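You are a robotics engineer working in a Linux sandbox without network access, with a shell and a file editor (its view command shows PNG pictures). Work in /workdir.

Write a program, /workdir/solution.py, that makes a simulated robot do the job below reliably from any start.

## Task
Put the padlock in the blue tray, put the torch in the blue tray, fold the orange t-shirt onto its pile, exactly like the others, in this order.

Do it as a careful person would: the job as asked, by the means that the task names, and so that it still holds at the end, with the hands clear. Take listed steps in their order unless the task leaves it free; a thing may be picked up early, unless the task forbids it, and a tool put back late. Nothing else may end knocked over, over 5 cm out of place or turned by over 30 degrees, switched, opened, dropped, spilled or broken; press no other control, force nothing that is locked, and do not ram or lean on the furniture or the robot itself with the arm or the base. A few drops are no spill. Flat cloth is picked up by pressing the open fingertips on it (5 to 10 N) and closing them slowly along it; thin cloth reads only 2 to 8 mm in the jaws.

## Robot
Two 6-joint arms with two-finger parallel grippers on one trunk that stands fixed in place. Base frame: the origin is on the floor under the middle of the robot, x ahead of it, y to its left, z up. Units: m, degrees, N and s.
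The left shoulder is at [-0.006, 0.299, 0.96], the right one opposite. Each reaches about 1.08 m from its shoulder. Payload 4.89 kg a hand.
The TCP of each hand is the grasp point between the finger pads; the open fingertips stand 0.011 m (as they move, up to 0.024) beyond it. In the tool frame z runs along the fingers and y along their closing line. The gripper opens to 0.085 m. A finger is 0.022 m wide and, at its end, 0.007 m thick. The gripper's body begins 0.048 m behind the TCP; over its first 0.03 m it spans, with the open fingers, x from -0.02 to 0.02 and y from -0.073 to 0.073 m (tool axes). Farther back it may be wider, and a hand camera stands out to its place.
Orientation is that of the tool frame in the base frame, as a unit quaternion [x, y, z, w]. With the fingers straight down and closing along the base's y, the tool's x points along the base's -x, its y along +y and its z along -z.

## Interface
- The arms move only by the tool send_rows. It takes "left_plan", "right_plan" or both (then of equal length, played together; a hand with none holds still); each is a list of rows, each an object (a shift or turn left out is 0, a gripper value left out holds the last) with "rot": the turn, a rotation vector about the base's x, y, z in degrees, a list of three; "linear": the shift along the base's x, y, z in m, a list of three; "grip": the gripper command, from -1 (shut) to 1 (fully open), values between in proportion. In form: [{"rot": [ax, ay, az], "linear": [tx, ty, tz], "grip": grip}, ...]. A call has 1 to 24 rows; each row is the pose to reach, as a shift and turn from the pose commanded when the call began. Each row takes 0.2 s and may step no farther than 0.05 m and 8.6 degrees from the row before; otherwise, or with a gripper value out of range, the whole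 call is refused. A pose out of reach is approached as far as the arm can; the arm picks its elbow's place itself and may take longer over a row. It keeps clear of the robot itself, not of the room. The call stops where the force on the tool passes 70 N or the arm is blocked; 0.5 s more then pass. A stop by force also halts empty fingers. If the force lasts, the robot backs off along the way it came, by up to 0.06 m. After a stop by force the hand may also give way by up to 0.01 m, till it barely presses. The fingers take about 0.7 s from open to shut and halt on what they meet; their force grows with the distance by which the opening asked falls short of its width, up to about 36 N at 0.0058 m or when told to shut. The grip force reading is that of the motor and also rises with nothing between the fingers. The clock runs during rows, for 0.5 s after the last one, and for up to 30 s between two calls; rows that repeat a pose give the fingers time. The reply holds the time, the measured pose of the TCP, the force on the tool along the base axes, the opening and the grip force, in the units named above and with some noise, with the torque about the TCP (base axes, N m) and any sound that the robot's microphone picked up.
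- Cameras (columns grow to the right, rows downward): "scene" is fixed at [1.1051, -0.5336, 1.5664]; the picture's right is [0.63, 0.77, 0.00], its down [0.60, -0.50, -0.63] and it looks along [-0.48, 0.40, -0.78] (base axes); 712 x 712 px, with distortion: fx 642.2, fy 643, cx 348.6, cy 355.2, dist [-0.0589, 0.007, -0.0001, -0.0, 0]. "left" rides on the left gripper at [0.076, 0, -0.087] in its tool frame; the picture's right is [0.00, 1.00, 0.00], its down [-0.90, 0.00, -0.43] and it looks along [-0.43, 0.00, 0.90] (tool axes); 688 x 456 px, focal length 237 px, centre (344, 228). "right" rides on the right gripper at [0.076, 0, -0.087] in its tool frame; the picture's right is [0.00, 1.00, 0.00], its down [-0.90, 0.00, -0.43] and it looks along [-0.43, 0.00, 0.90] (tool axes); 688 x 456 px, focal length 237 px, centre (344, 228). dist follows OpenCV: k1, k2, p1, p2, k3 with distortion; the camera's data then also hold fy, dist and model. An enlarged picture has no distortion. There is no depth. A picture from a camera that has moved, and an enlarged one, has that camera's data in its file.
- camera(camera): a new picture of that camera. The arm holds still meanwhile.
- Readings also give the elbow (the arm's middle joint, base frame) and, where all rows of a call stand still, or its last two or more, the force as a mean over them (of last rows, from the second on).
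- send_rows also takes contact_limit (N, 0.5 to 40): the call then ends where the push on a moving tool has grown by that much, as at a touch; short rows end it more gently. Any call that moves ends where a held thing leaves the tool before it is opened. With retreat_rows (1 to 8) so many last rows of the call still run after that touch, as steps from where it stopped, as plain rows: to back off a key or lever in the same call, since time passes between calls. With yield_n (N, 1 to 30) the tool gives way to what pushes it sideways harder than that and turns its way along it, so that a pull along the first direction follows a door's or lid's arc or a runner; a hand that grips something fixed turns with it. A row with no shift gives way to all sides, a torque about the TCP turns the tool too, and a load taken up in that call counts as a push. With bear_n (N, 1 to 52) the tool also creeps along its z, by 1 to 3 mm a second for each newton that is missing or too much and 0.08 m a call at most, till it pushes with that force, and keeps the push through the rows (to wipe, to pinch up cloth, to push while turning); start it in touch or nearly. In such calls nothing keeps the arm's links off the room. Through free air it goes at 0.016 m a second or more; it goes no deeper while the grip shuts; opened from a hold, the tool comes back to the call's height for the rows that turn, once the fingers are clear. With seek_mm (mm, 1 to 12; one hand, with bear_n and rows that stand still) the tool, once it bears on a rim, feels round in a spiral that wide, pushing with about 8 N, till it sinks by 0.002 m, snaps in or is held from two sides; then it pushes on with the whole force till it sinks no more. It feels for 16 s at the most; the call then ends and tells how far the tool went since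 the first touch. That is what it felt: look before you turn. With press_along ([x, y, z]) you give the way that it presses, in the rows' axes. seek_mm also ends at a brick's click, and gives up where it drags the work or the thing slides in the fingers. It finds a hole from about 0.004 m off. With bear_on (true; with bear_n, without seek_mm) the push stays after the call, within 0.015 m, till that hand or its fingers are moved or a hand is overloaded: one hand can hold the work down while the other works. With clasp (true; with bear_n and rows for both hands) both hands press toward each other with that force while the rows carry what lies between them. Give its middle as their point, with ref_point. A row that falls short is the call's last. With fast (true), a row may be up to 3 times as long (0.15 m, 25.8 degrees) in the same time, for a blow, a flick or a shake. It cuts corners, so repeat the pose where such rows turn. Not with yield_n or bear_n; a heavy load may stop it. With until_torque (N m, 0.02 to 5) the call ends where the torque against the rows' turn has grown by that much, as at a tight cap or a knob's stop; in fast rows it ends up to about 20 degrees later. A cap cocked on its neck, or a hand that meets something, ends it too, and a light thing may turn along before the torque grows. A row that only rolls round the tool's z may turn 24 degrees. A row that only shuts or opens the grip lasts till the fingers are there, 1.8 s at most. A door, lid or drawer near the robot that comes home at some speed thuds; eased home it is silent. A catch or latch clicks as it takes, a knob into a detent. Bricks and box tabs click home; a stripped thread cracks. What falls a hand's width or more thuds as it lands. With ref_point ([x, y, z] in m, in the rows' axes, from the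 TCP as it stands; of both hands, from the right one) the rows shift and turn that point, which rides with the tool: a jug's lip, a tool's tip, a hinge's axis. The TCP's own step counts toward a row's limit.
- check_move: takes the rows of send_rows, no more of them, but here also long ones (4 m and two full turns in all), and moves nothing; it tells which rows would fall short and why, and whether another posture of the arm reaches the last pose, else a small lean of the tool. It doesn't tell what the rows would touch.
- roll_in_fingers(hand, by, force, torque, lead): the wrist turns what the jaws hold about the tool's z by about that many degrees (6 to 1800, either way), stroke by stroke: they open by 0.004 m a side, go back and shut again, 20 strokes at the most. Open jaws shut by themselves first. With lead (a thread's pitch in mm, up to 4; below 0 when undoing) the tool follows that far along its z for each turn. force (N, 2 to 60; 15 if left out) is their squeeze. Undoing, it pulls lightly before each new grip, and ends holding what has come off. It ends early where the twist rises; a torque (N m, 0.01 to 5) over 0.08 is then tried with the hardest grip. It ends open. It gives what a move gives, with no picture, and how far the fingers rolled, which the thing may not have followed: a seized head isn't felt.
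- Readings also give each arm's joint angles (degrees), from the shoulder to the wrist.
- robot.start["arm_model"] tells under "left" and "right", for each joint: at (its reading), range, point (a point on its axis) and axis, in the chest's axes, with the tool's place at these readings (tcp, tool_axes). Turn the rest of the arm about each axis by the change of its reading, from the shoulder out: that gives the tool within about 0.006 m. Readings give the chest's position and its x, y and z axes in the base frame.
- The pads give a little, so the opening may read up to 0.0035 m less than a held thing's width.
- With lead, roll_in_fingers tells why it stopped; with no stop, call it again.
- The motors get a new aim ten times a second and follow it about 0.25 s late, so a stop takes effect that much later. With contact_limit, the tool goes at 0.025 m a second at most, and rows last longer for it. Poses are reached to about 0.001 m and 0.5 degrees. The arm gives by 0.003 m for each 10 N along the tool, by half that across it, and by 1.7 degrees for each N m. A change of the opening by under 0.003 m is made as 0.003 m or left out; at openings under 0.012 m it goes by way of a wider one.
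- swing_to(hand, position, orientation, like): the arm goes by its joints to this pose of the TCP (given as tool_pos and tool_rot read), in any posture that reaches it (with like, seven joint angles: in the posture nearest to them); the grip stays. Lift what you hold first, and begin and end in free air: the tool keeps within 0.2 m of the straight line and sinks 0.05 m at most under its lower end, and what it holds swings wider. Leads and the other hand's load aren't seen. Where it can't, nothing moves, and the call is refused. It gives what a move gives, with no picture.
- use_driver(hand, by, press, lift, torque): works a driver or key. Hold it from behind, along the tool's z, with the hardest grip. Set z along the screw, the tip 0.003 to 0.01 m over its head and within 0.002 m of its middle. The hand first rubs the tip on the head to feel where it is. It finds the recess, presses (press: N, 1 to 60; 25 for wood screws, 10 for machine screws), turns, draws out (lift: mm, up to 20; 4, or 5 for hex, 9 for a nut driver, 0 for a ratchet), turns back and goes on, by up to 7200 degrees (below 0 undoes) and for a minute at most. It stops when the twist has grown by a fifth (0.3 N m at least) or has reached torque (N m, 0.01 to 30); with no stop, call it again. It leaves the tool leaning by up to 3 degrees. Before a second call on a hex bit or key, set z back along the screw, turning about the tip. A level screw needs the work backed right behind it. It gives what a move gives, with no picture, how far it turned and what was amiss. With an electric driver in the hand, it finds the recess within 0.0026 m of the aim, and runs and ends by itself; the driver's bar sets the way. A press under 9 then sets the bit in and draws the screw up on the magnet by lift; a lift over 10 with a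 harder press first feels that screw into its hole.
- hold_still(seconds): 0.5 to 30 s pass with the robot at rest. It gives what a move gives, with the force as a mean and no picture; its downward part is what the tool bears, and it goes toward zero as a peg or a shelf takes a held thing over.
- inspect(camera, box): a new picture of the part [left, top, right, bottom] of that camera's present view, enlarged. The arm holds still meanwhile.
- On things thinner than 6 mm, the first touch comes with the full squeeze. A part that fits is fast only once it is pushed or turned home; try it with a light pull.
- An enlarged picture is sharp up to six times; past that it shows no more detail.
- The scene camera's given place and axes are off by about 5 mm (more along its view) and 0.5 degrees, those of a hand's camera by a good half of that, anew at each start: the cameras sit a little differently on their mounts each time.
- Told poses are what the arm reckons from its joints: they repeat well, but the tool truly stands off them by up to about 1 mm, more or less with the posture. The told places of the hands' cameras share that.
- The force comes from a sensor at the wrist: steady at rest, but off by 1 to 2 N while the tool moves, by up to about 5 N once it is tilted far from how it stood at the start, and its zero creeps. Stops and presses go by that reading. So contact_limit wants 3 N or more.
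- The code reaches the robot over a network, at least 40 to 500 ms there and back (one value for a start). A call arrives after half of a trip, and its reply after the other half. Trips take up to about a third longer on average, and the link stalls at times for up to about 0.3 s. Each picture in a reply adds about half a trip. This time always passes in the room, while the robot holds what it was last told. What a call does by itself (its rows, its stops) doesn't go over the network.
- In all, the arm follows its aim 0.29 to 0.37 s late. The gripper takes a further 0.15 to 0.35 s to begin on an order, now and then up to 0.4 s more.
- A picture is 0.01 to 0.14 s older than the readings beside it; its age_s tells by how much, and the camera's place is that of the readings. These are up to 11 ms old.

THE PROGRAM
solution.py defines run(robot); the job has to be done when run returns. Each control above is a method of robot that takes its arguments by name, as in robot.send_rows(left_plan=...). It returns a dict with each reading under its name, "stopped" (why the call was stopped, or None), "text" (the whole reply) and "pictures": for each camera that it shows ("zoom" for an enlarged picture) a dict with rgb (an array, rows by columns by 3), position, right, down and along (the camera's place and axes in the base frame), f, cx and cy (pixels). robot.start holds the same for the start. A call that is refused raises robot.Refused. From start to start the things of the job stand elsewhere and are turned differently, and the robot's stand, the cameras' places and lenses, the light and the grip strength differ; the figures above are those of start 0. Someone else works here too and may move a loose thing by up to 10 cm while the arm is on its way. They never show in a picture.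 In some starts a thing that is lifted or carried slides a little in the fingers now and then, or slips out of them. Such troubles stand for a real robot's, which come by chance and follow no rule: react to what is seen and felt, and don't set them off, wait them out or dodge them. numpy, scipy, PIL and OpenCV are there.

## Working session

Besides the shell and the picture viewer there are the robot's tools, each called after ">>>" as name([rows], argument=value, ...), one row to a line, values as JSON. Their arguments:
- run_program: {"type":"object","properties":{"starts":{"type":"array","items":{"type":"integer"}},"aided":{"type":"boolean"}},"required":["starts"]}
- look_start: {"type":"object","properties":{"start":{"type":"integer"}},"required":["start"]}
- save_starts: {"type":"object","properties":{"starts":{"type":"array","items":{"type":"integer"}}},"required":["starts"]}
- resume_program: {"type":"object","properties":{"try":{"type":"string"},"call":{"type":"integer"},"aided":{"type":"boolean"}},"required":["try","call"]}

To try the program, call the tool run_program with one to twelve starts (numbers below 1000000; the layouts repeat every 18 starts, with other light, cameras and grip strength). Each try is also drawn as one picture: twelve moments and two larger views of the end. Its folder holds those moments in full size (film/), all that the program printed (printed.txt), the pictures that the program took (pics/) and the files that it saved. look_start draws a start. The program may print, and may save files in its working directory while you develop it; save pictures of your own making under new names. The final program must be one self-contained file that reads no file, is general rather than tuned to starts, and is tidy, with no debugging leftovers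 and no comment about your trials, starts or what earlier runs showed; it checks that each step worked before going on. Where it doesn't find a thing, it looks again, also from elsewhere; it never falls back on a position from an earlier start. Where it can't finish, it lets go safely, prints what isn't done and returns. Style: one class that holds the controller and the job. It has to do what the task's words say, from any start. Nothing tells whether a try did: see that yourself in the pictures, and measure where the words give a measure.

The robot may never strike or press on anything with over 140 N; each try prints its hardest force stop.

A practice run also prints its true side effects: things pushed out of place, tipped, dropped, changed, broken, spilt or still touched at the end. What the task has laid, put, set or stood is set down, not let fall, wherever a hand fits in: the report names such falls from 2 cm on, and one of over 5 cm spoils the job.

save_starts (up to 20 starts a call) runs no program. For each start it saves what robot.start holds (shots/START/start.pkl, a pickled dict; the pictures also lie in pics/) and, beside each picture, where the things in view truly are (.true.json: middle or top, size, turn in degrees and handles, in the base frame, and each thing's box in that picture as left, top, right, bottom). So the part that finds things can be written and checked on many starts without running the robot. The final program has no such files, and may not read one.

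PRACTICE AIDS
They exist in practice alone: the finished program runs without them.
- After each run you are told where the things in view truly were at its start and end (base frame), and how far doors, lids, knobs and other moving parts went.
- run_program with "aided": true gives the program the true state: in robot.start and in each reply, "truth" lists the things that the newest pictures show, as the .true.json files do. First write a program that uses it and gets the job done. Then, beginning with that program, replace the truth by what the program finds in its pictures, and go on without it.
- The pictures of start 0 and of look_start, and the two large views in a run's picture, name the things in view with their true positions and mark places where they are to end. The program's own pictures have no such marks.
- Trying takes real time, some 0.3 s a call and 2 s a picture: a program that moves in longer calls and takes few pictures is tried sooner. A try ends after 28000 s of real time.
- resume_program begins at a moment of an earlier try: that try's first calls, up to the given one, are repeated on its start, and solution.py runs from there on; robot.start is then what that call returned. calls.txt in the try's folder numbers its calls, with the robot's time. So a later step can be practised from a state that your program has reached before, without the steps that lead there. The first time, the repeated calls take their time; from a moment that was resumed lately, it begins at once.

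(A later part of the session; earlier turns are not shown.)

View /workdir/view/g.png

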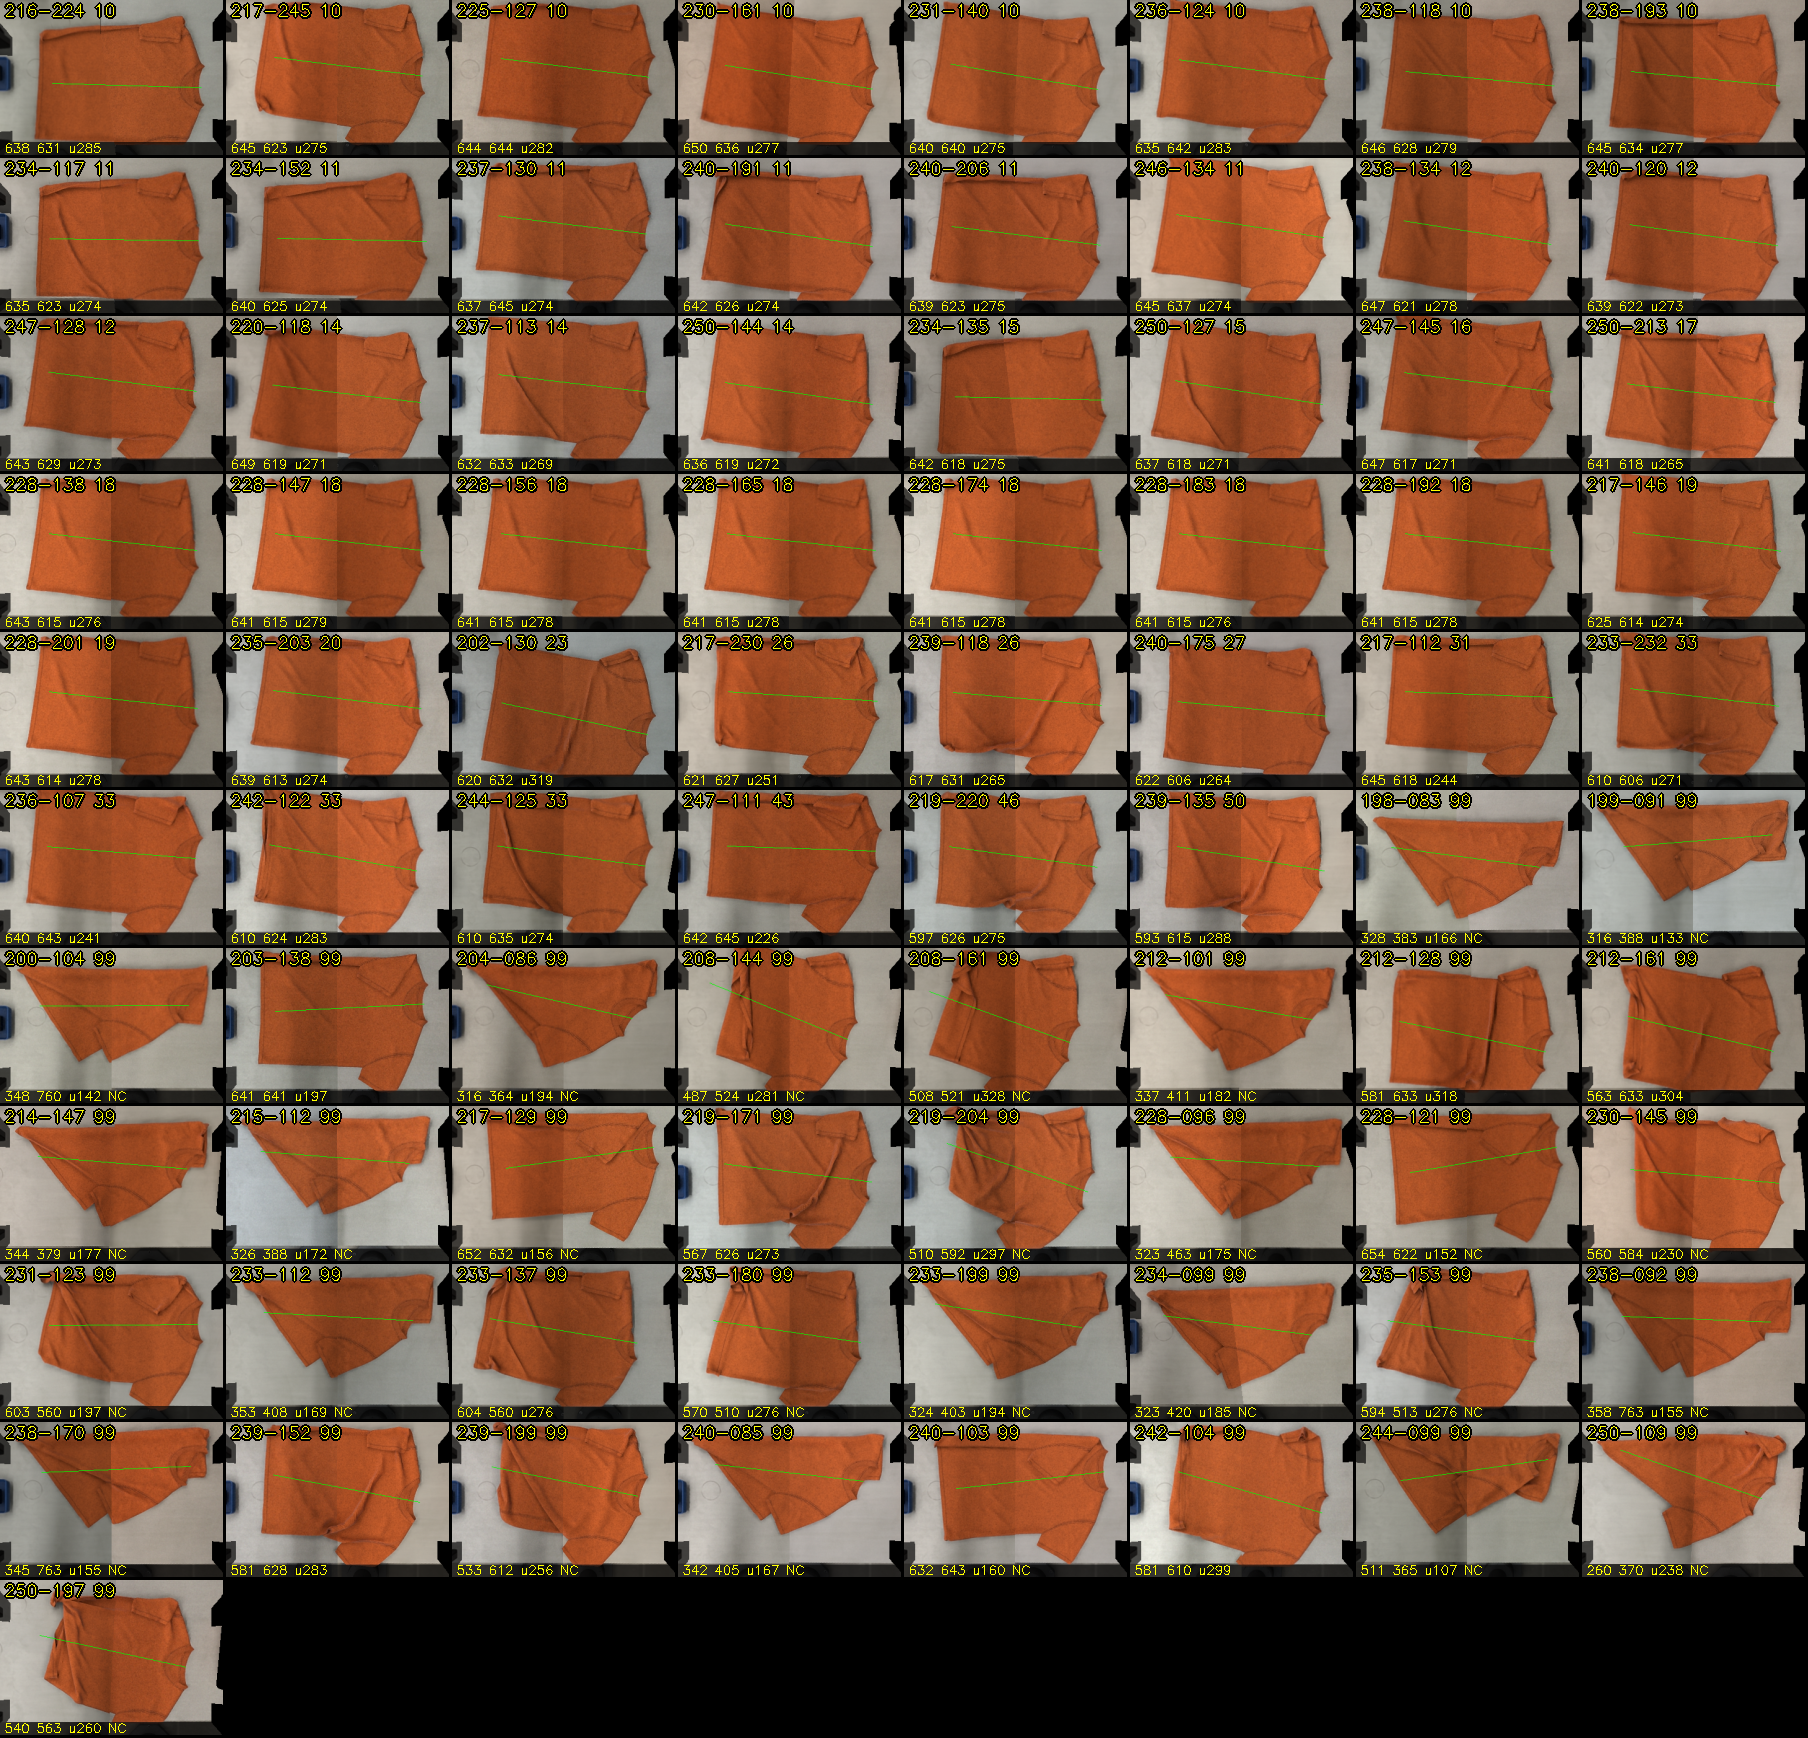

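```bash
cd /workdir; wc -l core.py; cat core.py
```

```text
1427 core.py
"""Puts the padlock and the torch in the blue tray, then folds the orange t-shirt onto its pile."""
import contextlib
import itertools

import cv2
import numpy as np
from scipy import ndimage
from scipy.spatial.transform import Rotation as Rot

HANDS = ("left", "right")
SIDE = {"left": 1, "right": -1}
OTHER = {"left": "right", "right": "left"}
UP = np.array([0.0, 0.0, 1.0])
TABLE = 0.74
OPEN, PINCH = 0.085, 0.045
JOINT_LOW = np.array([-165, -90, 8, -60, 14, -170])
JOINT_HIGH = np.array([165, 107, 155, 268, 160, 170])
FINGER_OUTLINE = np.array([(0, 456), (95, 340), (165, 322), (208, 283), (238, 257), (272, 257), (272, 298),
                           (247, 347), (258, 400), (285, 377), (344, 377), (344, 456)])
THINGS = {"padlock": dict(height=0.019, width=0.042, length=0.038, overhang=0.015),
          "torch": dict(height=0.028, width=0.042, length=0.062, overhang=0.0)}
TRAY_RIM, TRAY_FLOOR, TRAY_INSIDE = 0.035, 0.004, np.array([0.16, 0.12])
CARRY = 0.053
PILE_LENGTH, PILE_WIDTH, PILE_HEIGHT = 0.35, 0.28, 0.03
SHIRT_LENGTH, NECK_DEPTH = 0.68, 0.025
BY_NECK, BY_SLEEVE = (0.036, -0.147), (0.11, -0.28)
COLLAR_SHOWS, COLLAR_IS_PLAIN = 0.0168, 0.02
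NECK_FITS, NECK_MAY_FIT, TUCK = 0.0032, 0.0047, 0.02
FOLD_LINE, ALL_LAYERS, NEAT = 0.136, 0.004, 0.025
PATIENCE = 1200
TO_AND_FRO = ((0.124, 0.314), (0.266, 0.208), (0.21, 0.236), (0.154, 0.251), (0.116, 0.237), (-0.096, 0.04), (-0.12, 0.025))
HALF_NECK = np.array([(0, 0), (0.001, 0.02), (0.006, 0.042), (0.014, 0.06), (0.024, 0.075), (0.009, 0.089), (-0.016, 0.16)])


class Setback(Exception):
    """A step did not work out; the caller looks again and starts over."""


# ---------------------------------------------------------------- geometry

def unit(v):
    v = np.asarray(v, float)
    return v / (np.linalg.norm(v) + 1e-12)


def at(p, z):
    return np.array([p[0], p[1], z], float)


def heading(v):
    return np.degrees(np.arctan2(v[1], v[0]))


def toward(angle):
    return np.array([np.cos(np.radians(angle)), np.sin(np.radians(angle)), 0.0])


def wrap(angle, period=360):
    return (angle + period / 2) % period - period / 2


def gap(a, b):
    return float(np.hypot(a[0] - b[0], a[1] - b[1]))


def turned(yaw=0.0, lean=0.0):
    """Fingers down, closing across the heading yaw, their tips leaning toward it."""
    return Rot.from_euler("ZY", [yaw, 180 - lean], degrees=True)


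def shoulder(hand):
    return np.array([0.06, 0.42 * SIDE[hand], 0.96])


def joints(hand, position, rotation):
    """The arm's six angles for a tool pose, elbow up, or None beyond its reach."""
    side, axes = SIDE[hand], rotation.as_matrix()
    along = axes[:, 2]
    wrist = position - 0.242 * along - shoulder(hand)
    radius = np.hypot(wrist[0], wrist[1])
    if radius < 0.2:
        return None
    swing = np.arctan2(wrist[1], wrist[0]) + side * np.arcsin(0.134 / radius)
    outward = np.array([np.cos(swing), np.sin(swing), 0.0])
    sideways = np.array([-outward[1], outward[0], 0.0])
    rise = np.arctan2(along @ outward, -along[2])
    link = outward * np.cos(rise) + UP * np.sin(rise)
    out, up = wrist @ outward - 0.1 * np.cos(rise), wrist[2] - 0.1 * np.sin(rise)
    bend = (out ** 2 + up ** 2 - 0.425 ** 2 - 0.392 ** 2) / (2 * 0.425 * 0.392)
    if abs(bend) > 1:
        return None
    elbow = np.arccos(bend)
    lift = np.arctan2(out, up) - np.arctan2(0.392 * np.sin(elbow), 0.425 + 0.392 * np.cos(elbow))
    roll = np.arctan2(side * (link @ axes[:, 1]) * -1, -link @ axes[:, 0])
    return np.degrees([-side * swing, lift, elbow, rise + lift + elbow, np.arccos(-side * along @ sideways), roll])


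def reachable(hand, position, rotation, elbow=8):
    q = joints(hand, position, rotation)
    return q is not None and q[2] > elbow and bool(np.all(q > JOINT_LOW) and np.all(q < JOINT_HIGH))


def attitude(hand, position, rotation):
    """A rotation as the fingers' lean along x and y and their twist, counted within the wrist's range."""
    along = rotation.apply(UP)
    lean = np.degrees(np.arccos(np.clip(-along[2], -1, 1))) * unit(along[:2])
    upright = Rot.from_rotvec([lean[1], -lean[0], 0], degrees=True).inv() * rotation
    outward = heading(position - shoulder(hand)) + 10 * SIDE[hand]
    return np.array([*lean, outward + wrap(heading(upright.apply([-1.0, 0, 0])) - outward)])


def from_attitude(values):
    values = np.asarray(values, float)
    x, y, twist = np.moveaxis(values, -1, 0)
    return (Rot.from_rotvec(np.stack([y, -x, 0 * x], -1), degrees=True)
            * Rot.from_euler("ZY", np.stack([twist, 0 * twist + 180], -1), degrees=True))


def held(hand, position, twist, least=0.0):
    """The nearest pose with this twist; it leans outward no more than the arm's reach calls for."""
    outward = unit((np.array(position, float) - shoulder(hand))[:2])
    leans = np.arange(least, 80, 4.0)
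    rotations = from_attitude(np.column_stack([np.outer(leans, outward), np.full(len(leans), twist)]))
    for short in np.arange(0, 0.5, 0.01):
        place = position - short * at(outward, 0)
        for elbow in (32, 14):
            for index in range(len(leans)):
                if reachable(hand, place, rotations[index], elbow):
                    return place, rotations[index]
    raise Setback("a place is out of reach")


def above(hand, position, rotation):
    """A pose from which the hand can come down to this one."""
    return held(hand, position + 0.14 * UP, attitude(hand, position, rotation)[2])


def tips_at(hand, spot, twist, least=0.0):
    """The pose that holds the shut fingertips at spot."""
    rotation = held(hand, spot + 0.02 * UP, twist, least)[1]
    lean = np.degrees(np.arccos(min(1, -rotation.apply(UP)[2])))
    return held(hand, spot - tip_length(0) * rotation.apply(UP), twist, lean)


def span(z):
    """How far from its shoulder's axis a hand can hold cloth at this height."""
    return np.sqrt(1.045 ** 2 - (z - 0.93) ** 2)


def farthest(hand, y, z):
    """The greatest x at which a hand can hold cloth at this y and height."""
    return shoulder(hand)[0] + np.sqrt(max(0, span(z) ** 2 - (y - shoulder(hand)[1]) ** 2))


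def pinch_pose(hand, spot, facing, opening, prefer=None, floor=TABLE, least=0):
    """The pose with both fingertips on the floor at spot, closing as nearly as may be across the heading facing.

    Given a heading to prefer, the hand may also be turned by half a turn toward it.
    """
    outward = heading(at(spot, 0) - shoulder(hand))
    for swerve in sorted(range(-90, 90, 10), key=abs):
        yaws = [facing + swerve]
        if prefer is not None:
            yaws = sorted((yaws[0], yaws[0] + 180), key=lambda yaw: abs(wrap(yaw - prefer)))
        for yaw, lean in itertools.product(yaws, range(least, 45, 4)):
            rotation = turned(yaw, lean * np.sign(np.cos(np.radians(yaw - outward))))
            position = tcp_for(at(spot, floor), rotation, opening)
            if (reachable(hand, position, rotation, 20) and reachable(hand, position + 0.06 * UP, rotation, 12)
                    and abs(joints(hand, position, rotation)[5]) < 158):
                return position, rotation
    raise Setback("a place is out of reach")


def tip_length(opening):
    """How far the fingertips stand beyond the TCP at this opening."""
    return 0.024 - 0.057 + np.sqrt(0.057 ** 2 - (opening / 2 - 0.005) ** 2)


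def tcp_for(spot, rotation, opening):
    """The TCP at which the lowest edge of the fingertips is at spot."""
    along, across = rotation.apply(UP), rotation.apply([1.0, 0.0, 0.0])
    return spot - along * tip_length(opening) + 0.011 * across * np.clip(across[2] * 8, -1, 1)


def grasp_point(hold, place, rotation, floor):
    """The TCP for this hold on a thing that lies at place, with the fingertips just clear of its floor."""
    along = rotation.apply(UP)
    height = tcp_for(at(place, floor + 0.004), rotation, hold["width"])[2]
    middle = at(place, floor + hold["height"] / 2 + 0.002)
    return middle + along * (height - middle[2]) / along[2]


# ---------------------------------------------------------------- pictures

def project(picture, points):
    rays = points - picture["position"]
    depth = rays @ picture["along"]
    ahead = np.maximum(depth, 1e-3)
    x, y = rays @ picture["right"] / ahead, rays @ picture["down"] / ahead
    if "dist" in picture:
        r2 = np.minimum(x * x + y * y, 3)
        stretch = 1 + picture["dist"][0] * r2 + picture["dist"][1] * r2 ** 2
        x, y = x * stretch, y * stretch
    column = np.where(depth > 1e-3, picture["cx"] + picture["f"] * x - 0.5, -1e4)
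    return np.stack([column, picture["cy"] + picture.get("fy", picture["f"]) * y - 0.5], -1)


def plan_view(picture, low, high, cell, z=TABLE):
    """The picture laid on the level z: rows run along x, columns along y, from the corner low."""
    x, y = np.meshgrid(np.arange(low[0], high[0], cell), np.arange(low[1], high[1], cell), indexing="ij")
    pixels = project(picture, np.stack([x, y, np.full_like(x, z)], -1)).astype(np.float32)
    clear = picture.get("clear", np.ones(picture["rgb"].shape[:2], np.uint8))
    return dict(rgb=cv2.remap(picture["rgb"], pixels, None, cv2.INTER_LINEAR),
                seen=cv2.remap(clear, pixels, None, cv2.INTER_NEAREST) > 0,
                low=np.array(low[:2], float), cell=cell, x=x, y=y)


def channels(view):
    return cv2.split(cv2.GaussianBlur(view["rgb"], (0, 0), 0.8).astype(np.float32))


def colour_mask(view, name, darkness=0.55):
    r, g, b = channels(view)
    if name == "cloth":
        mask = (r > 1.5 * g) & (r > 1.8 * b) & (r - g > 12) & (g > 0.75 * b)
    elif name == "tray":
        mask = (b > 1.5 * r) & (b > 1.2 * g) & (b - r > 14)
    elif name == "button":
        mask = (r > 1.6 * g) & (r > 1.6 * b) & (r - g > 12) & (g < 1.3 * b + 4)
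    elif name == "padlock":
        mask = (g > 1.4 * b) & (r > 0.95 * g) & (r < 1.55 * g) & (g - b > 16)
    else:
        plain = view["seen"] & (np.abs(r - b) < 0.25 * g)
        grey = np.percentile(g[plain], 60) if plain.any() else 0
        mask = (g < darkness * grey) & (np.abs(r - b) < 8 + 0.25 * g) & ~grown(colour_mask(view, "tray"), 1)
    return mask & view["seen"]


def pieces(view, mask, least):
    """The mask's connected parts of at least that area, holes filled, the largest first."""
    outlines = cv2.findContours(mask.astype(np.uint8), cv2.RETR_EXTERNAL, cv2.CHAIN_APPROX_NONE)[0]
    found = []
    for outline in outlines:
        area = cv2.contourArea(outline) * view["cell"] ** 2
        if area >= least:
            filled = cv2.drawContours(np.zeros(mask.shape, np.uint8), [outline], 0, 1, -1) > 0
            found.append(dict(area=area, mask=filled, outline=view["low"] + outline[:, 0, ::-1] * view["cell"]))
    return sorted(found, key=lambda piece: -piece["area"])


def rectangle(points):
    """The least rectangle round the points: its middle, the heading of its long side, length and width."""
    middle, (first, second), angle = cv2.minAreaRect((points * 1000).astype(np.float32))
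    if first < second:
        first, second, angle = second, first, angle + 90
    return dict(middle=np.array(middle) / 1000, yaw=wrap(angle, 180), length=first / 1000, width=second / 1000)


def patch(view, middle, yaw, length, width):
    """The cells of a view that lie in a rectangle."""
    c, s = toward(yaw)[:2]
    dx, dy = view["x"] - middle[0], view["y"] - middle[1]
    return (np.abs(dx * c + dy * s) < length / 2) & (np.abs(dy * c - dx * s) < width / 2)


def grown(mask, cells):
    size = 2 * int(cells) + 1
    return cv2.dilate(mask.astype(np.uint8), cv2.getStructuringElement(cv2.MORPH_ELLIPSE, (size, size))) > 0


def shrunk(mask, cells):
    return ~grown(~mask, cells)


def find_tray(picture, low, high, cell):
    view = plan_view(picture, low, high, cell, TABLE + TRAY_RIM)
    for piece in pieces(view, shrunk(grown(colour_mask(view, "tray"), 2), 2), 0.012):
        box = rectangle(piece["outline"])
        if 0.155 < box["length"] < 0.21 and 0.115 < box["width"] < 0.17:
            return box
    return None


def refit_tray(picture, tray):
    """The tray's place from a picture that shows only a part of it, or None if it shows too little."""
    view = plan_view(picture, tray["middle"] - 0.24, tray["middle"] + 0.24, 0.002, TABLE + TRAY_RIM)
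    blue = colour_mask(view, "tray")
    for piece in pieces(view, blue, 0.002):
        blue |= piece["mask"]
    votes = np.where(blue, 1, -1).astype(np.float32) * view["seen"]
    middle = np.array(votes.shape) // 2
    best = (0.003 / 0.002 ** 2, None)
    for turn in (0, -3, 3, -6, 6, -10, 10, -15, 15, -21, 21, -28, 28):
        shape = patch(view, view["low"] + middle * 0.002, tray["yaw"] + turn, 0.17, 0.13)
        shape = shape[middle[0] - 55:middle[0] + 56, middle[1] - 55:middle[1] + 56]
        score = cv2.matchTemplate(votes, shape.astype(np.float32), cv2.TM_CCORR)
        rows, columns = np.indices(score.shape) + 55
        score -= 2 * np.hypot(rows - middle[0], columns - middle[1]) + 6 * abs(turn)
        index = np.unravel_index(np.argmax(score), score.shape)
        if score[index] > best[0]:
            best = (score[index], dict(tray, middle=view["low"] + (np.array(index) + 55) * 0.002, yaw=tray["yaw"] + turn))
    return best[1]


def find_torch_top(view):
    """The torch by its red button and the pale lens beside it, both set in a dark body; None if they do not show."""
    green, cell = channels(view)[1], view["cell"]
    smooth = cv2.GaussianBlur(green, (0, 0), 0.004 / cell)
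    probes = np.array([(along, side * across) for side in (-1, 1) for along, across in (
        (0.012, 0.004), (0.002, 0.013), (0.018, 0.015), (0.031, 0.017), (0.044, 0.012))])
    for piece in pieces(view, colour_mask(view, "button"), 0.00002):
        frames = [dict(middle=piece["outline"].mean(axis=0), yaw=yaw) for yaw in range(0, 360, 6)]
        shades = [(lookup(view, smooth, placed(frame, 0.031)), lookup(view, green, placed(frame, probes[:, :1], probes[:, 1:])).mean())
                  for frame in frames]
        (lens, body), frame = max(zip(shades, frames), key=lambda entry: entry[0][0] / (entry[0][1] + 8))
        button, centre = frame["middle"], placed(frame, 0.031)
        if piece["area"] > 0.0002 or lens < 1.7 * body + 10 or np.any(centre < view["low"] + 0.02) or np.any(
                centre > (view["x"].max() - 0.02, view["y"].max() - 0.02)):
            continue
        for _ in range(3):
            disc = np.hypot(view["x"] - centre[0], view["y"] - centre[1]) < 0.0155
            pale = disc & (green > (lens + body) / 2)
            centre = np.array([view["x"][pale].mean(), view["y"][pale].mean()])
        if 0.0003 < pale.sum() * cell ** 2 < 0.00065 and abs(gap(centre, button) - 0.031) < 0.005 and view["seen"][disc].all():
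            return dict(middle=0.6 * centre + 0.4 * button, yaw=heading(centre - button))
    return None


def find_thing(picture, name, low, high, cell):
    """The padlock's body or the torch: its middle and the heading of its length."""
< truncated lines 333-1175 >
...wn whole. So the first hold serves for face down, the second for face up.
        """
        outlines = {hand: self.within_reach(view, hand) for hand in HANDS}
        if not all(map(len, outlines.values())):
            return False
        ends = {hand: extreme(outlines[hand], (1, side)) for hand, side in SIDE.items()}
        neck = find_neck(view, 0, 180)
        if collar and neck["misfit"] > NECK_FITS and abs(wrap(collar["yaw"] + 90)) < 22:
            neck = dict(collar, misfit=0)
        front, aligned = face_up(view, neck), abs(wrap(neck["yaw"] + 90)) < 22
        likely = aligned or (abs(wrap(neck["yaw"])) > 100 and find_hem_corner(view, ends, neck)[1] is None)
        neck = neck if neck["misfit"] < (0.0056 if front else NECK_MAY_FIT if likely else NECK_FITS) else None
        hem = neck and near_corner(outlines["left"], neck, 0.64, 0.2, -1)
        sleeve = neck and near_corner(outlines["right"], neck, 0.14, 0.3, 0.6)
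        halved = neck and hem is None and aligned and front
        corner, joined = (None, None) if halved else find_hem_corner(view, ends, neck)
        if hem is not None and abs(wrap(neck["yaw"] + 110)) < 45 and (front or joined != "left" or gap(corner, hem) < 0.1):
            top = nearest_on(outlines["right"], on_shirt(neck, *(BY_NECK if front else BY_SLEEVE)))
            self.lay_by_side(self.take_two(view, hem, top))
        elif joined == "left" and ends["left"][1] - corner[1] > 0.1 and gap(corner, shoulder("right")) < 1.02:
            width = self.take_two(view, ends["left"], corner)
            self.lay_by_side(self.take_shoulder(width) if width < 0.48 else width)
        elif joined:
            self.lay_by_ends(self.take_tip(view, corner), 0.76)
        elif sleeve is not None:
            self.lay_by_ends(self.take_tip(view, sleeve, ["right"]), 0.76, True)
        else:
            return False
        return True

    def lay_afresh(self, view):
        """Takes the shirt by the top of its heap, or else by the point that stands out most, and lays it by its ends."""
        if self.take_heap(view["pictures"].values()):
            return self.lay_by_ends("right", 0.52)
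        outline = view["shirt"]["outline"]
        near = np.min([np.linalg.norm(outline - shoulder(hand)[:2], axis=1) for hand in HANDS], axis=0) < 1.0
        points = outline[near & (outline[:, 0] > self.edge + 0.025)]
        if not len(points):
            raise Setback("the shirt is out of reach")
        self.lay_by_ends(self.take_tip(view, points[np.argmax(np.linalg.norm(points - outline.mean(axis=0), axis=1))]), 0.72)

    def spread(self):
        """Lays the shirt out till it is flat and face up, its collar to the right; returns the view and the neck's frame."""
        failures = 0
        for count in itertools.takewhile(self.has_time, itertools.count()):
            view = self.look_down(self.centre)
            neck = find_front(view)
            if neck and lies_flat(view, neck, min(0.035, 0.02 + 0.001 * count)):
                return view, neck
            try:
                if failures > 1 or self.turns > 4 or view["shirt"]["area"] < 0.085 or not self.lay_again(view, neck):
                    self.lay_afresh(view)
                failures = 0
            except Setback:
                failures += 1
                self.put_down()
        raise Setback("the shirt does not come to lie flat")

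    def guide(self, frames, offsets, step=0.06, rest=0):
        """Leads both hands' fingertips along, each at its offset from these frames, at the frames' heights and leans."""
        self.haul(HANDS, step, rest=rest, **{
            hand: [tips_at(hand, at(placed(frame, offsets[hand]), frame["z"]), frame["yaw"], frame["leans"].get(hand, 0))
                   for frame in frames] for hand in HANDS})

    def fold_in_half(self, view, neck):
        """Lifts the shirt across its middle and lays it down to the left, so that the collar's half is on top."""
        outline, end = view["shirt"]["outline"], min(max(0.7 * (self.edge - 0.6), self.low + 0.07), self.high - 0.41)
        limits = {hand: min(farthest(hand, end - 0.03, 1.13), farthest(hand, end + 0.36, TABLE + 0.02)) for hand in HANDS}
        far = max(HANDS, key=limits.get)
        near, sides = OTHER[far], [side_of(outline, neck, side, [-0.345])[0] - 0.022 * side for side in (-1, 1)]
        tops, bottoms = ends_of(outline, neck, (-0.15, 0.15))
        tops[1] -= np.clip(-np.diff(bottoms - tops)[0] - 0.005, 0, TUCK)
        downs = (tops + bottoms - shoulder_drop(0.15)) / 2 + 0.007
        line = [on_shirt(neck, np.interp(across, (-0.15, 0.15), downs), across) for across in np.linspace(*sides, 60)]
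        reached = [spot for spot in line if gap(spot, shoulder(far)) < 1.035 and gap(spot, line[0]) < limits[far] - self.edge]
        spots = {near: line[0], far: (reached or line[:1])[-1]}
        width, yaw = gap(*spots.values()), heading(spots[far] - spots[near])
        if width < 0.27:
            raise Setback("the shirt's far side is out of reach")
        leans = {near: 0, far: int(np.interp(width, (0.33, 0.38), (16, 36)))}
        grasps = {hand: pinch_pose(hand, spot, yaw, PINCH, least=leans[hand]) for hand, spot in spots.items()}
        self.travel(**{hand: held(hand, position + (0, 0.04 * SIDE[hand], 0.12), yaw, leans[hand])
                       for hand, (position, _) in grasps.items()})
        self.pinch(**grasps)
        x = min(self.edge + 0.06, limits[far] - width)
        start, hanging, offsets = spots[near], np.array([x, end - 0.03]), {near: 0, far: width + 0.003}
        self.guide([dict(middle=start + (hanging - start) * share, yaw=yaw * (1 - share), z=TABLE + height, leans=lean)
                    for share, height, lean in ((0, 0.06, leans), (0.6, 0.25, leans), (1, 0.4, {near: 36}))], offsets, rest=2)
        self.guide([dict(middle=np.array([x, end + shift]), yaw=0, z=TABLE + height, leans={near: 36})
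                    for shift, height in ((-0.02, 0.365), (0.2, 0.155), (0.325, 0.045), (0.36, 0.016))], offsets, 0.05, 1)
        return dict(middle=np.array([x - sides[0], end + NECK_DEPTH]), yaw=-90.0)

    def measure_half(self, neck):
        """The halved shirt's neck frame, how far down from the neck its fold lies, and its outline."""
        pictures = self.look_down(neck["middle"][1] + 0.15)["pictures"]
        view = self.cloth_view(*pictures.values(), z=TABLE + 0.008)
        outline, stations = view["shirt"]["outline"], np.linspace(-0.17, 0.11, 8)
        folds = ends_of(outline, neck, stations)[1]
        if not np.isfinite(folds).all():
            raise Setback("the halved shirt is not where it was laid")
        neck = dict(neck, yaw=neck["yaw"] + np.degrees(np.polyfit(stations, folds, 1)[0]))
        neck = find_collar(pictures["right"], neck, 0.07, TABLE + 0.008)
        length = np.median(ends_of(outline, neck, stations)[1])
        if neck["contrast"] < COLLAR_SHOWS or abs(length - 0.353) > 0.025 or not covers(view, neck, 0.07, 0.31, 0.34):
            raise Setback("the shirt's halves do not lie evenly")
        return neck, length, outline

    def working_place(self, limit):
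        """The nearest place for the pile, all of it right of y = limit, where both hands can lay the shirt on it."""
        middles = np.stack(np.meshgrid(self.edge + np.arange(0.17, 0.42, 0.01), np.arange(-0.65, -0.1, 0.01)), -1).reshape(-1, 2)
        needs = (("left", -0.16, -0.14, 0.985), ("right", 0.13, -0.14, 1.0), ("right", 0.13, 0.27, 1.02))
        options = []
        for yaw in np.arange(-50.0, 25.0, 2.5):
            spread = corners(dict(self.pile, middle=0, yaw=yaw)).max(axis=0)
            faults = [self.edge - middles[:, 0] + spread[0], middles[:, 1] + spread[1] - limit]
            faults += [np.linalg.norm(placed(dict(middle=middles, yaw=yaw), along, across) - shoulder(hand)[:2], axis=1) - reach
                       for hand, along, across, reach in needs]
            costs = (30 * np.maximum(faults, 0).sum(axis=0) + np.linalg.norm(middles - self.pile["middle"], axis=1)
                     + 0.004 * abs(yaw - self.pile["yaw"]))
            options.append((costs.min(), yaw, middles[np.argmin(costs)]))
        _, yaw, middle = min(options)
        return dict(middle=middle, yaw=yaw)

    def take_fold_line(self, neck, length, outline):
        """Pinches all layers at both ends of the near side's fold line; returns each hand's place along the finished fold."""
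        def grasp(hand):
            return pinch_pose(hand, on_shirt(neck, downs[hand], -FOLD_LINE), neck["yaw"], PINCH, floor=TABLE + 0.0005)

        top, bottom = np.ravel(ends_of(outline, neck, [-FOLD_LINE]))
        downs = {"right": max(0.068, top + 0.028, 2 * length - SHIRT_LENGTH + 0.035), "left": bottom - 0.018}
        self.pinch(**{hand: grasp(hand) for hand in HANDS})
        for shift in (0.012, 0.012, -0.018):
            if self.opening("right") > ALL_LAYERS:
                break
            downs["right"] += shift
            self.move(right=[(None, None, PINCH), (), (self.position("right") + 0.03 * UP,)])
            self.pinch(right=grasp("right"))
        return {hand: length / 2 - down + 0.01 - 0.002 * SIDE[hand] for hand, down in downs.items()}

    def lay_on_pile(self, start, offsets):
        """Lifts the shirt by its fold line and lays it on the pile to and fro, so that both sides end underneath."""
        pile, top, leans = self.pile, TABLE + PILE_HEIGHT, {"left": 28}
        over = placed(pile, 0, -0.056)
        self.guide([dict(middle=start["middle"] + (over - start["middle"]) * way, z=top + height, leans=leans,
                         yaw=start["yaw"] + (pile["yaw"] - start["yaw"]) * turn)
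                    for way, turn, height in ((0, 0, 0.03), (0.05, 0.03, 0.25), (0.2, 0.2, 0.44), (0.45, 0.45, 0.515),
                                              (0.75, 0.72, 0.515), (1, 1, 0.515))], offsets, rest=2)
        self.loaded = True
        self.guide([dict(middle=placed(pile, 0, across), yaw=pile["yaw"], z=top + height, leans=leans)
                    for across, height in TO_AND_FRO], offsets, 0.04, 1)
        self.let_go(left=self.park("left"), right=held("right", at(pile["middle"], 1.1), self.twist("right")))

    def fold_error(self):
        """By how much the laid shirt stands out over its pile, or its collar is off the place of the others'."""
        pile, z = self.pile, TABLE + PILE_HEIGHT + 0.008
        picture = self.look_at_pile(pile)
        view = plan_view(picture, pile["middle"] - 0.32, pile["middle"] + 0.32, 0.002, z)
        points = in_frame(pile, pieces(view, shrunk(grown(colour_mask(view, "cloth"), 1), 1), 0.02)[0]["outline"]) - (0.003, 0)
        beyond = (np.abs(points) - (0.179, 0.1415)).max()
        collar = find_collar(picture, dict(pile, middle=placed(pile, 0.16)), 0.05, z)
        if collar["contrast"] < COLLAR_SHOWS:
            return np.inf
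        return max(beyond, np.abs(in_frame(pile, collar["middle"]) - (0.16, 0)).max())

    def fold_onto_pile(self):
        """Halves the spread shirt, brings the pile within both hands' reach and lays the shirt on it."""
        guess = self.fold_in_half(*self.spread())
        for last in (False, True):
            neck, length, outline = self.measure_half(guess)
            self.look_at_pile(self.pile)
            self.move_pile(self.working_place(outline[:, 1].min() - 0.04))
            try:
                offsets = self.take_fold_line(neck, length, outline)
                break
            except Setback:
                if last:
                    raise
        self.lay_on_pile(dict(neck, middle=on_shirt(neck, length / 2, -FOLD_LINE)), offsets)

    def put_down(self):
        """Lets go of the cloth; what hangs from a hand is first laid on the clear part of the table."""
        holding = [hand for hand in HANDS if self.holds_cloth(hand) and self.tips(hand)[2] > TABLE + 0.02][-1:]
        self.let_go(**{hand: self.park(hand) for hand in HANDS if hand not in holding})
        for hand in holding:
            y, twist, here = min(0.12, self.high - 0.22), self.twist(hand), self.position(hand)
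            way = (at(here, max(here[2], 1.2)), np.array([self.edge + 0.12, y, 1.48]), np.array([self.edge + 0.3, y, 0.82]))
            self.move(0.075, **{hand: [held(hand, place, twist) for place in way]})
            self.loaded = False
            self.let_go(**{hand: self.park(hand)})

    def clear_pile(self):
        """Takes a badly laid shirt off the pile by a shoulder."""
        for along, across in ((0.1, -0.1), (0.1, 0.1), (0, 0)):
            grasp = pinch_pose("right", placed(self.pile, along, across), 0, PINCH, floor=TABLE + PILE_HEIGHT + 0.002)
            self.let_go(right=(*above("right", *grasp), PINCH))
            with contextlib.suppress(Setback):
                self.pinch(right=grasp)
                break
        self.put_down()
        self.loaded = False

    def put_back(self):
        """Returns the pile and the tray to where they stood."""
        self.put_down()
        self.look_at_pile(self.pile)
        self.move_pile(self.homes["pile"])
        self.travel(right=self.park("right"))
        self.move_tray(self.homes["tray"]["middle"])
        self.travel(left=self.park("left"))
        if gap(self.pile["middle"], self.homes["pile"]["middle"]) > 0.04:
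            raise Setback("the pile is not back in its place")

    # ------------------------------------------------------------ the job

    def fold_shirt(self, count):
        if count:
            self.put_down()
        if self.loaded:
            self.clear_pile()
        self.make_room()
        self.fold_onto_pile()
        if self.fold_error() > NEAT:
            raise Setback("the shirt does not lie neatly on its pile")

    def has_time(self, _=None):
        return self.now["time_s"] < PATIENCE

    def attempt(self, what, step, times):
        """Repeats a step till it works; if it never does, prints what is not done and returns False."""
        for count in range(times):
            try:
                step(count)
                return True
            except Setback as setback:
                reason = setback
            if not self.has_time():
                break
        print(f"Not done: {what} ({reason}).")
        return False

    def work(self):
        steps = [("finding the things on the table", lambda count: self.survey(), 2),
                 ("putting the padlock in the tray", lambda count: self.put_in_tray("padlock", 1, count), 8),
                 ("putting the torch in the tray", lambda count: self.put_in_tray("torch", -1, count), 8),
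                 ("folding the shirt onto its pile", self.fold_shirt, 12)]
        while steps and self.attempt(*steps.pop(0)):
            pass
        for what, *_ in steps:
            print(f"Not done: {what}.")
        if self.homes:
            self.attempt("returning the pile and the tray", lambda count: self.put_back(), 3)


def run(robot):
    Job(robot).work()
```

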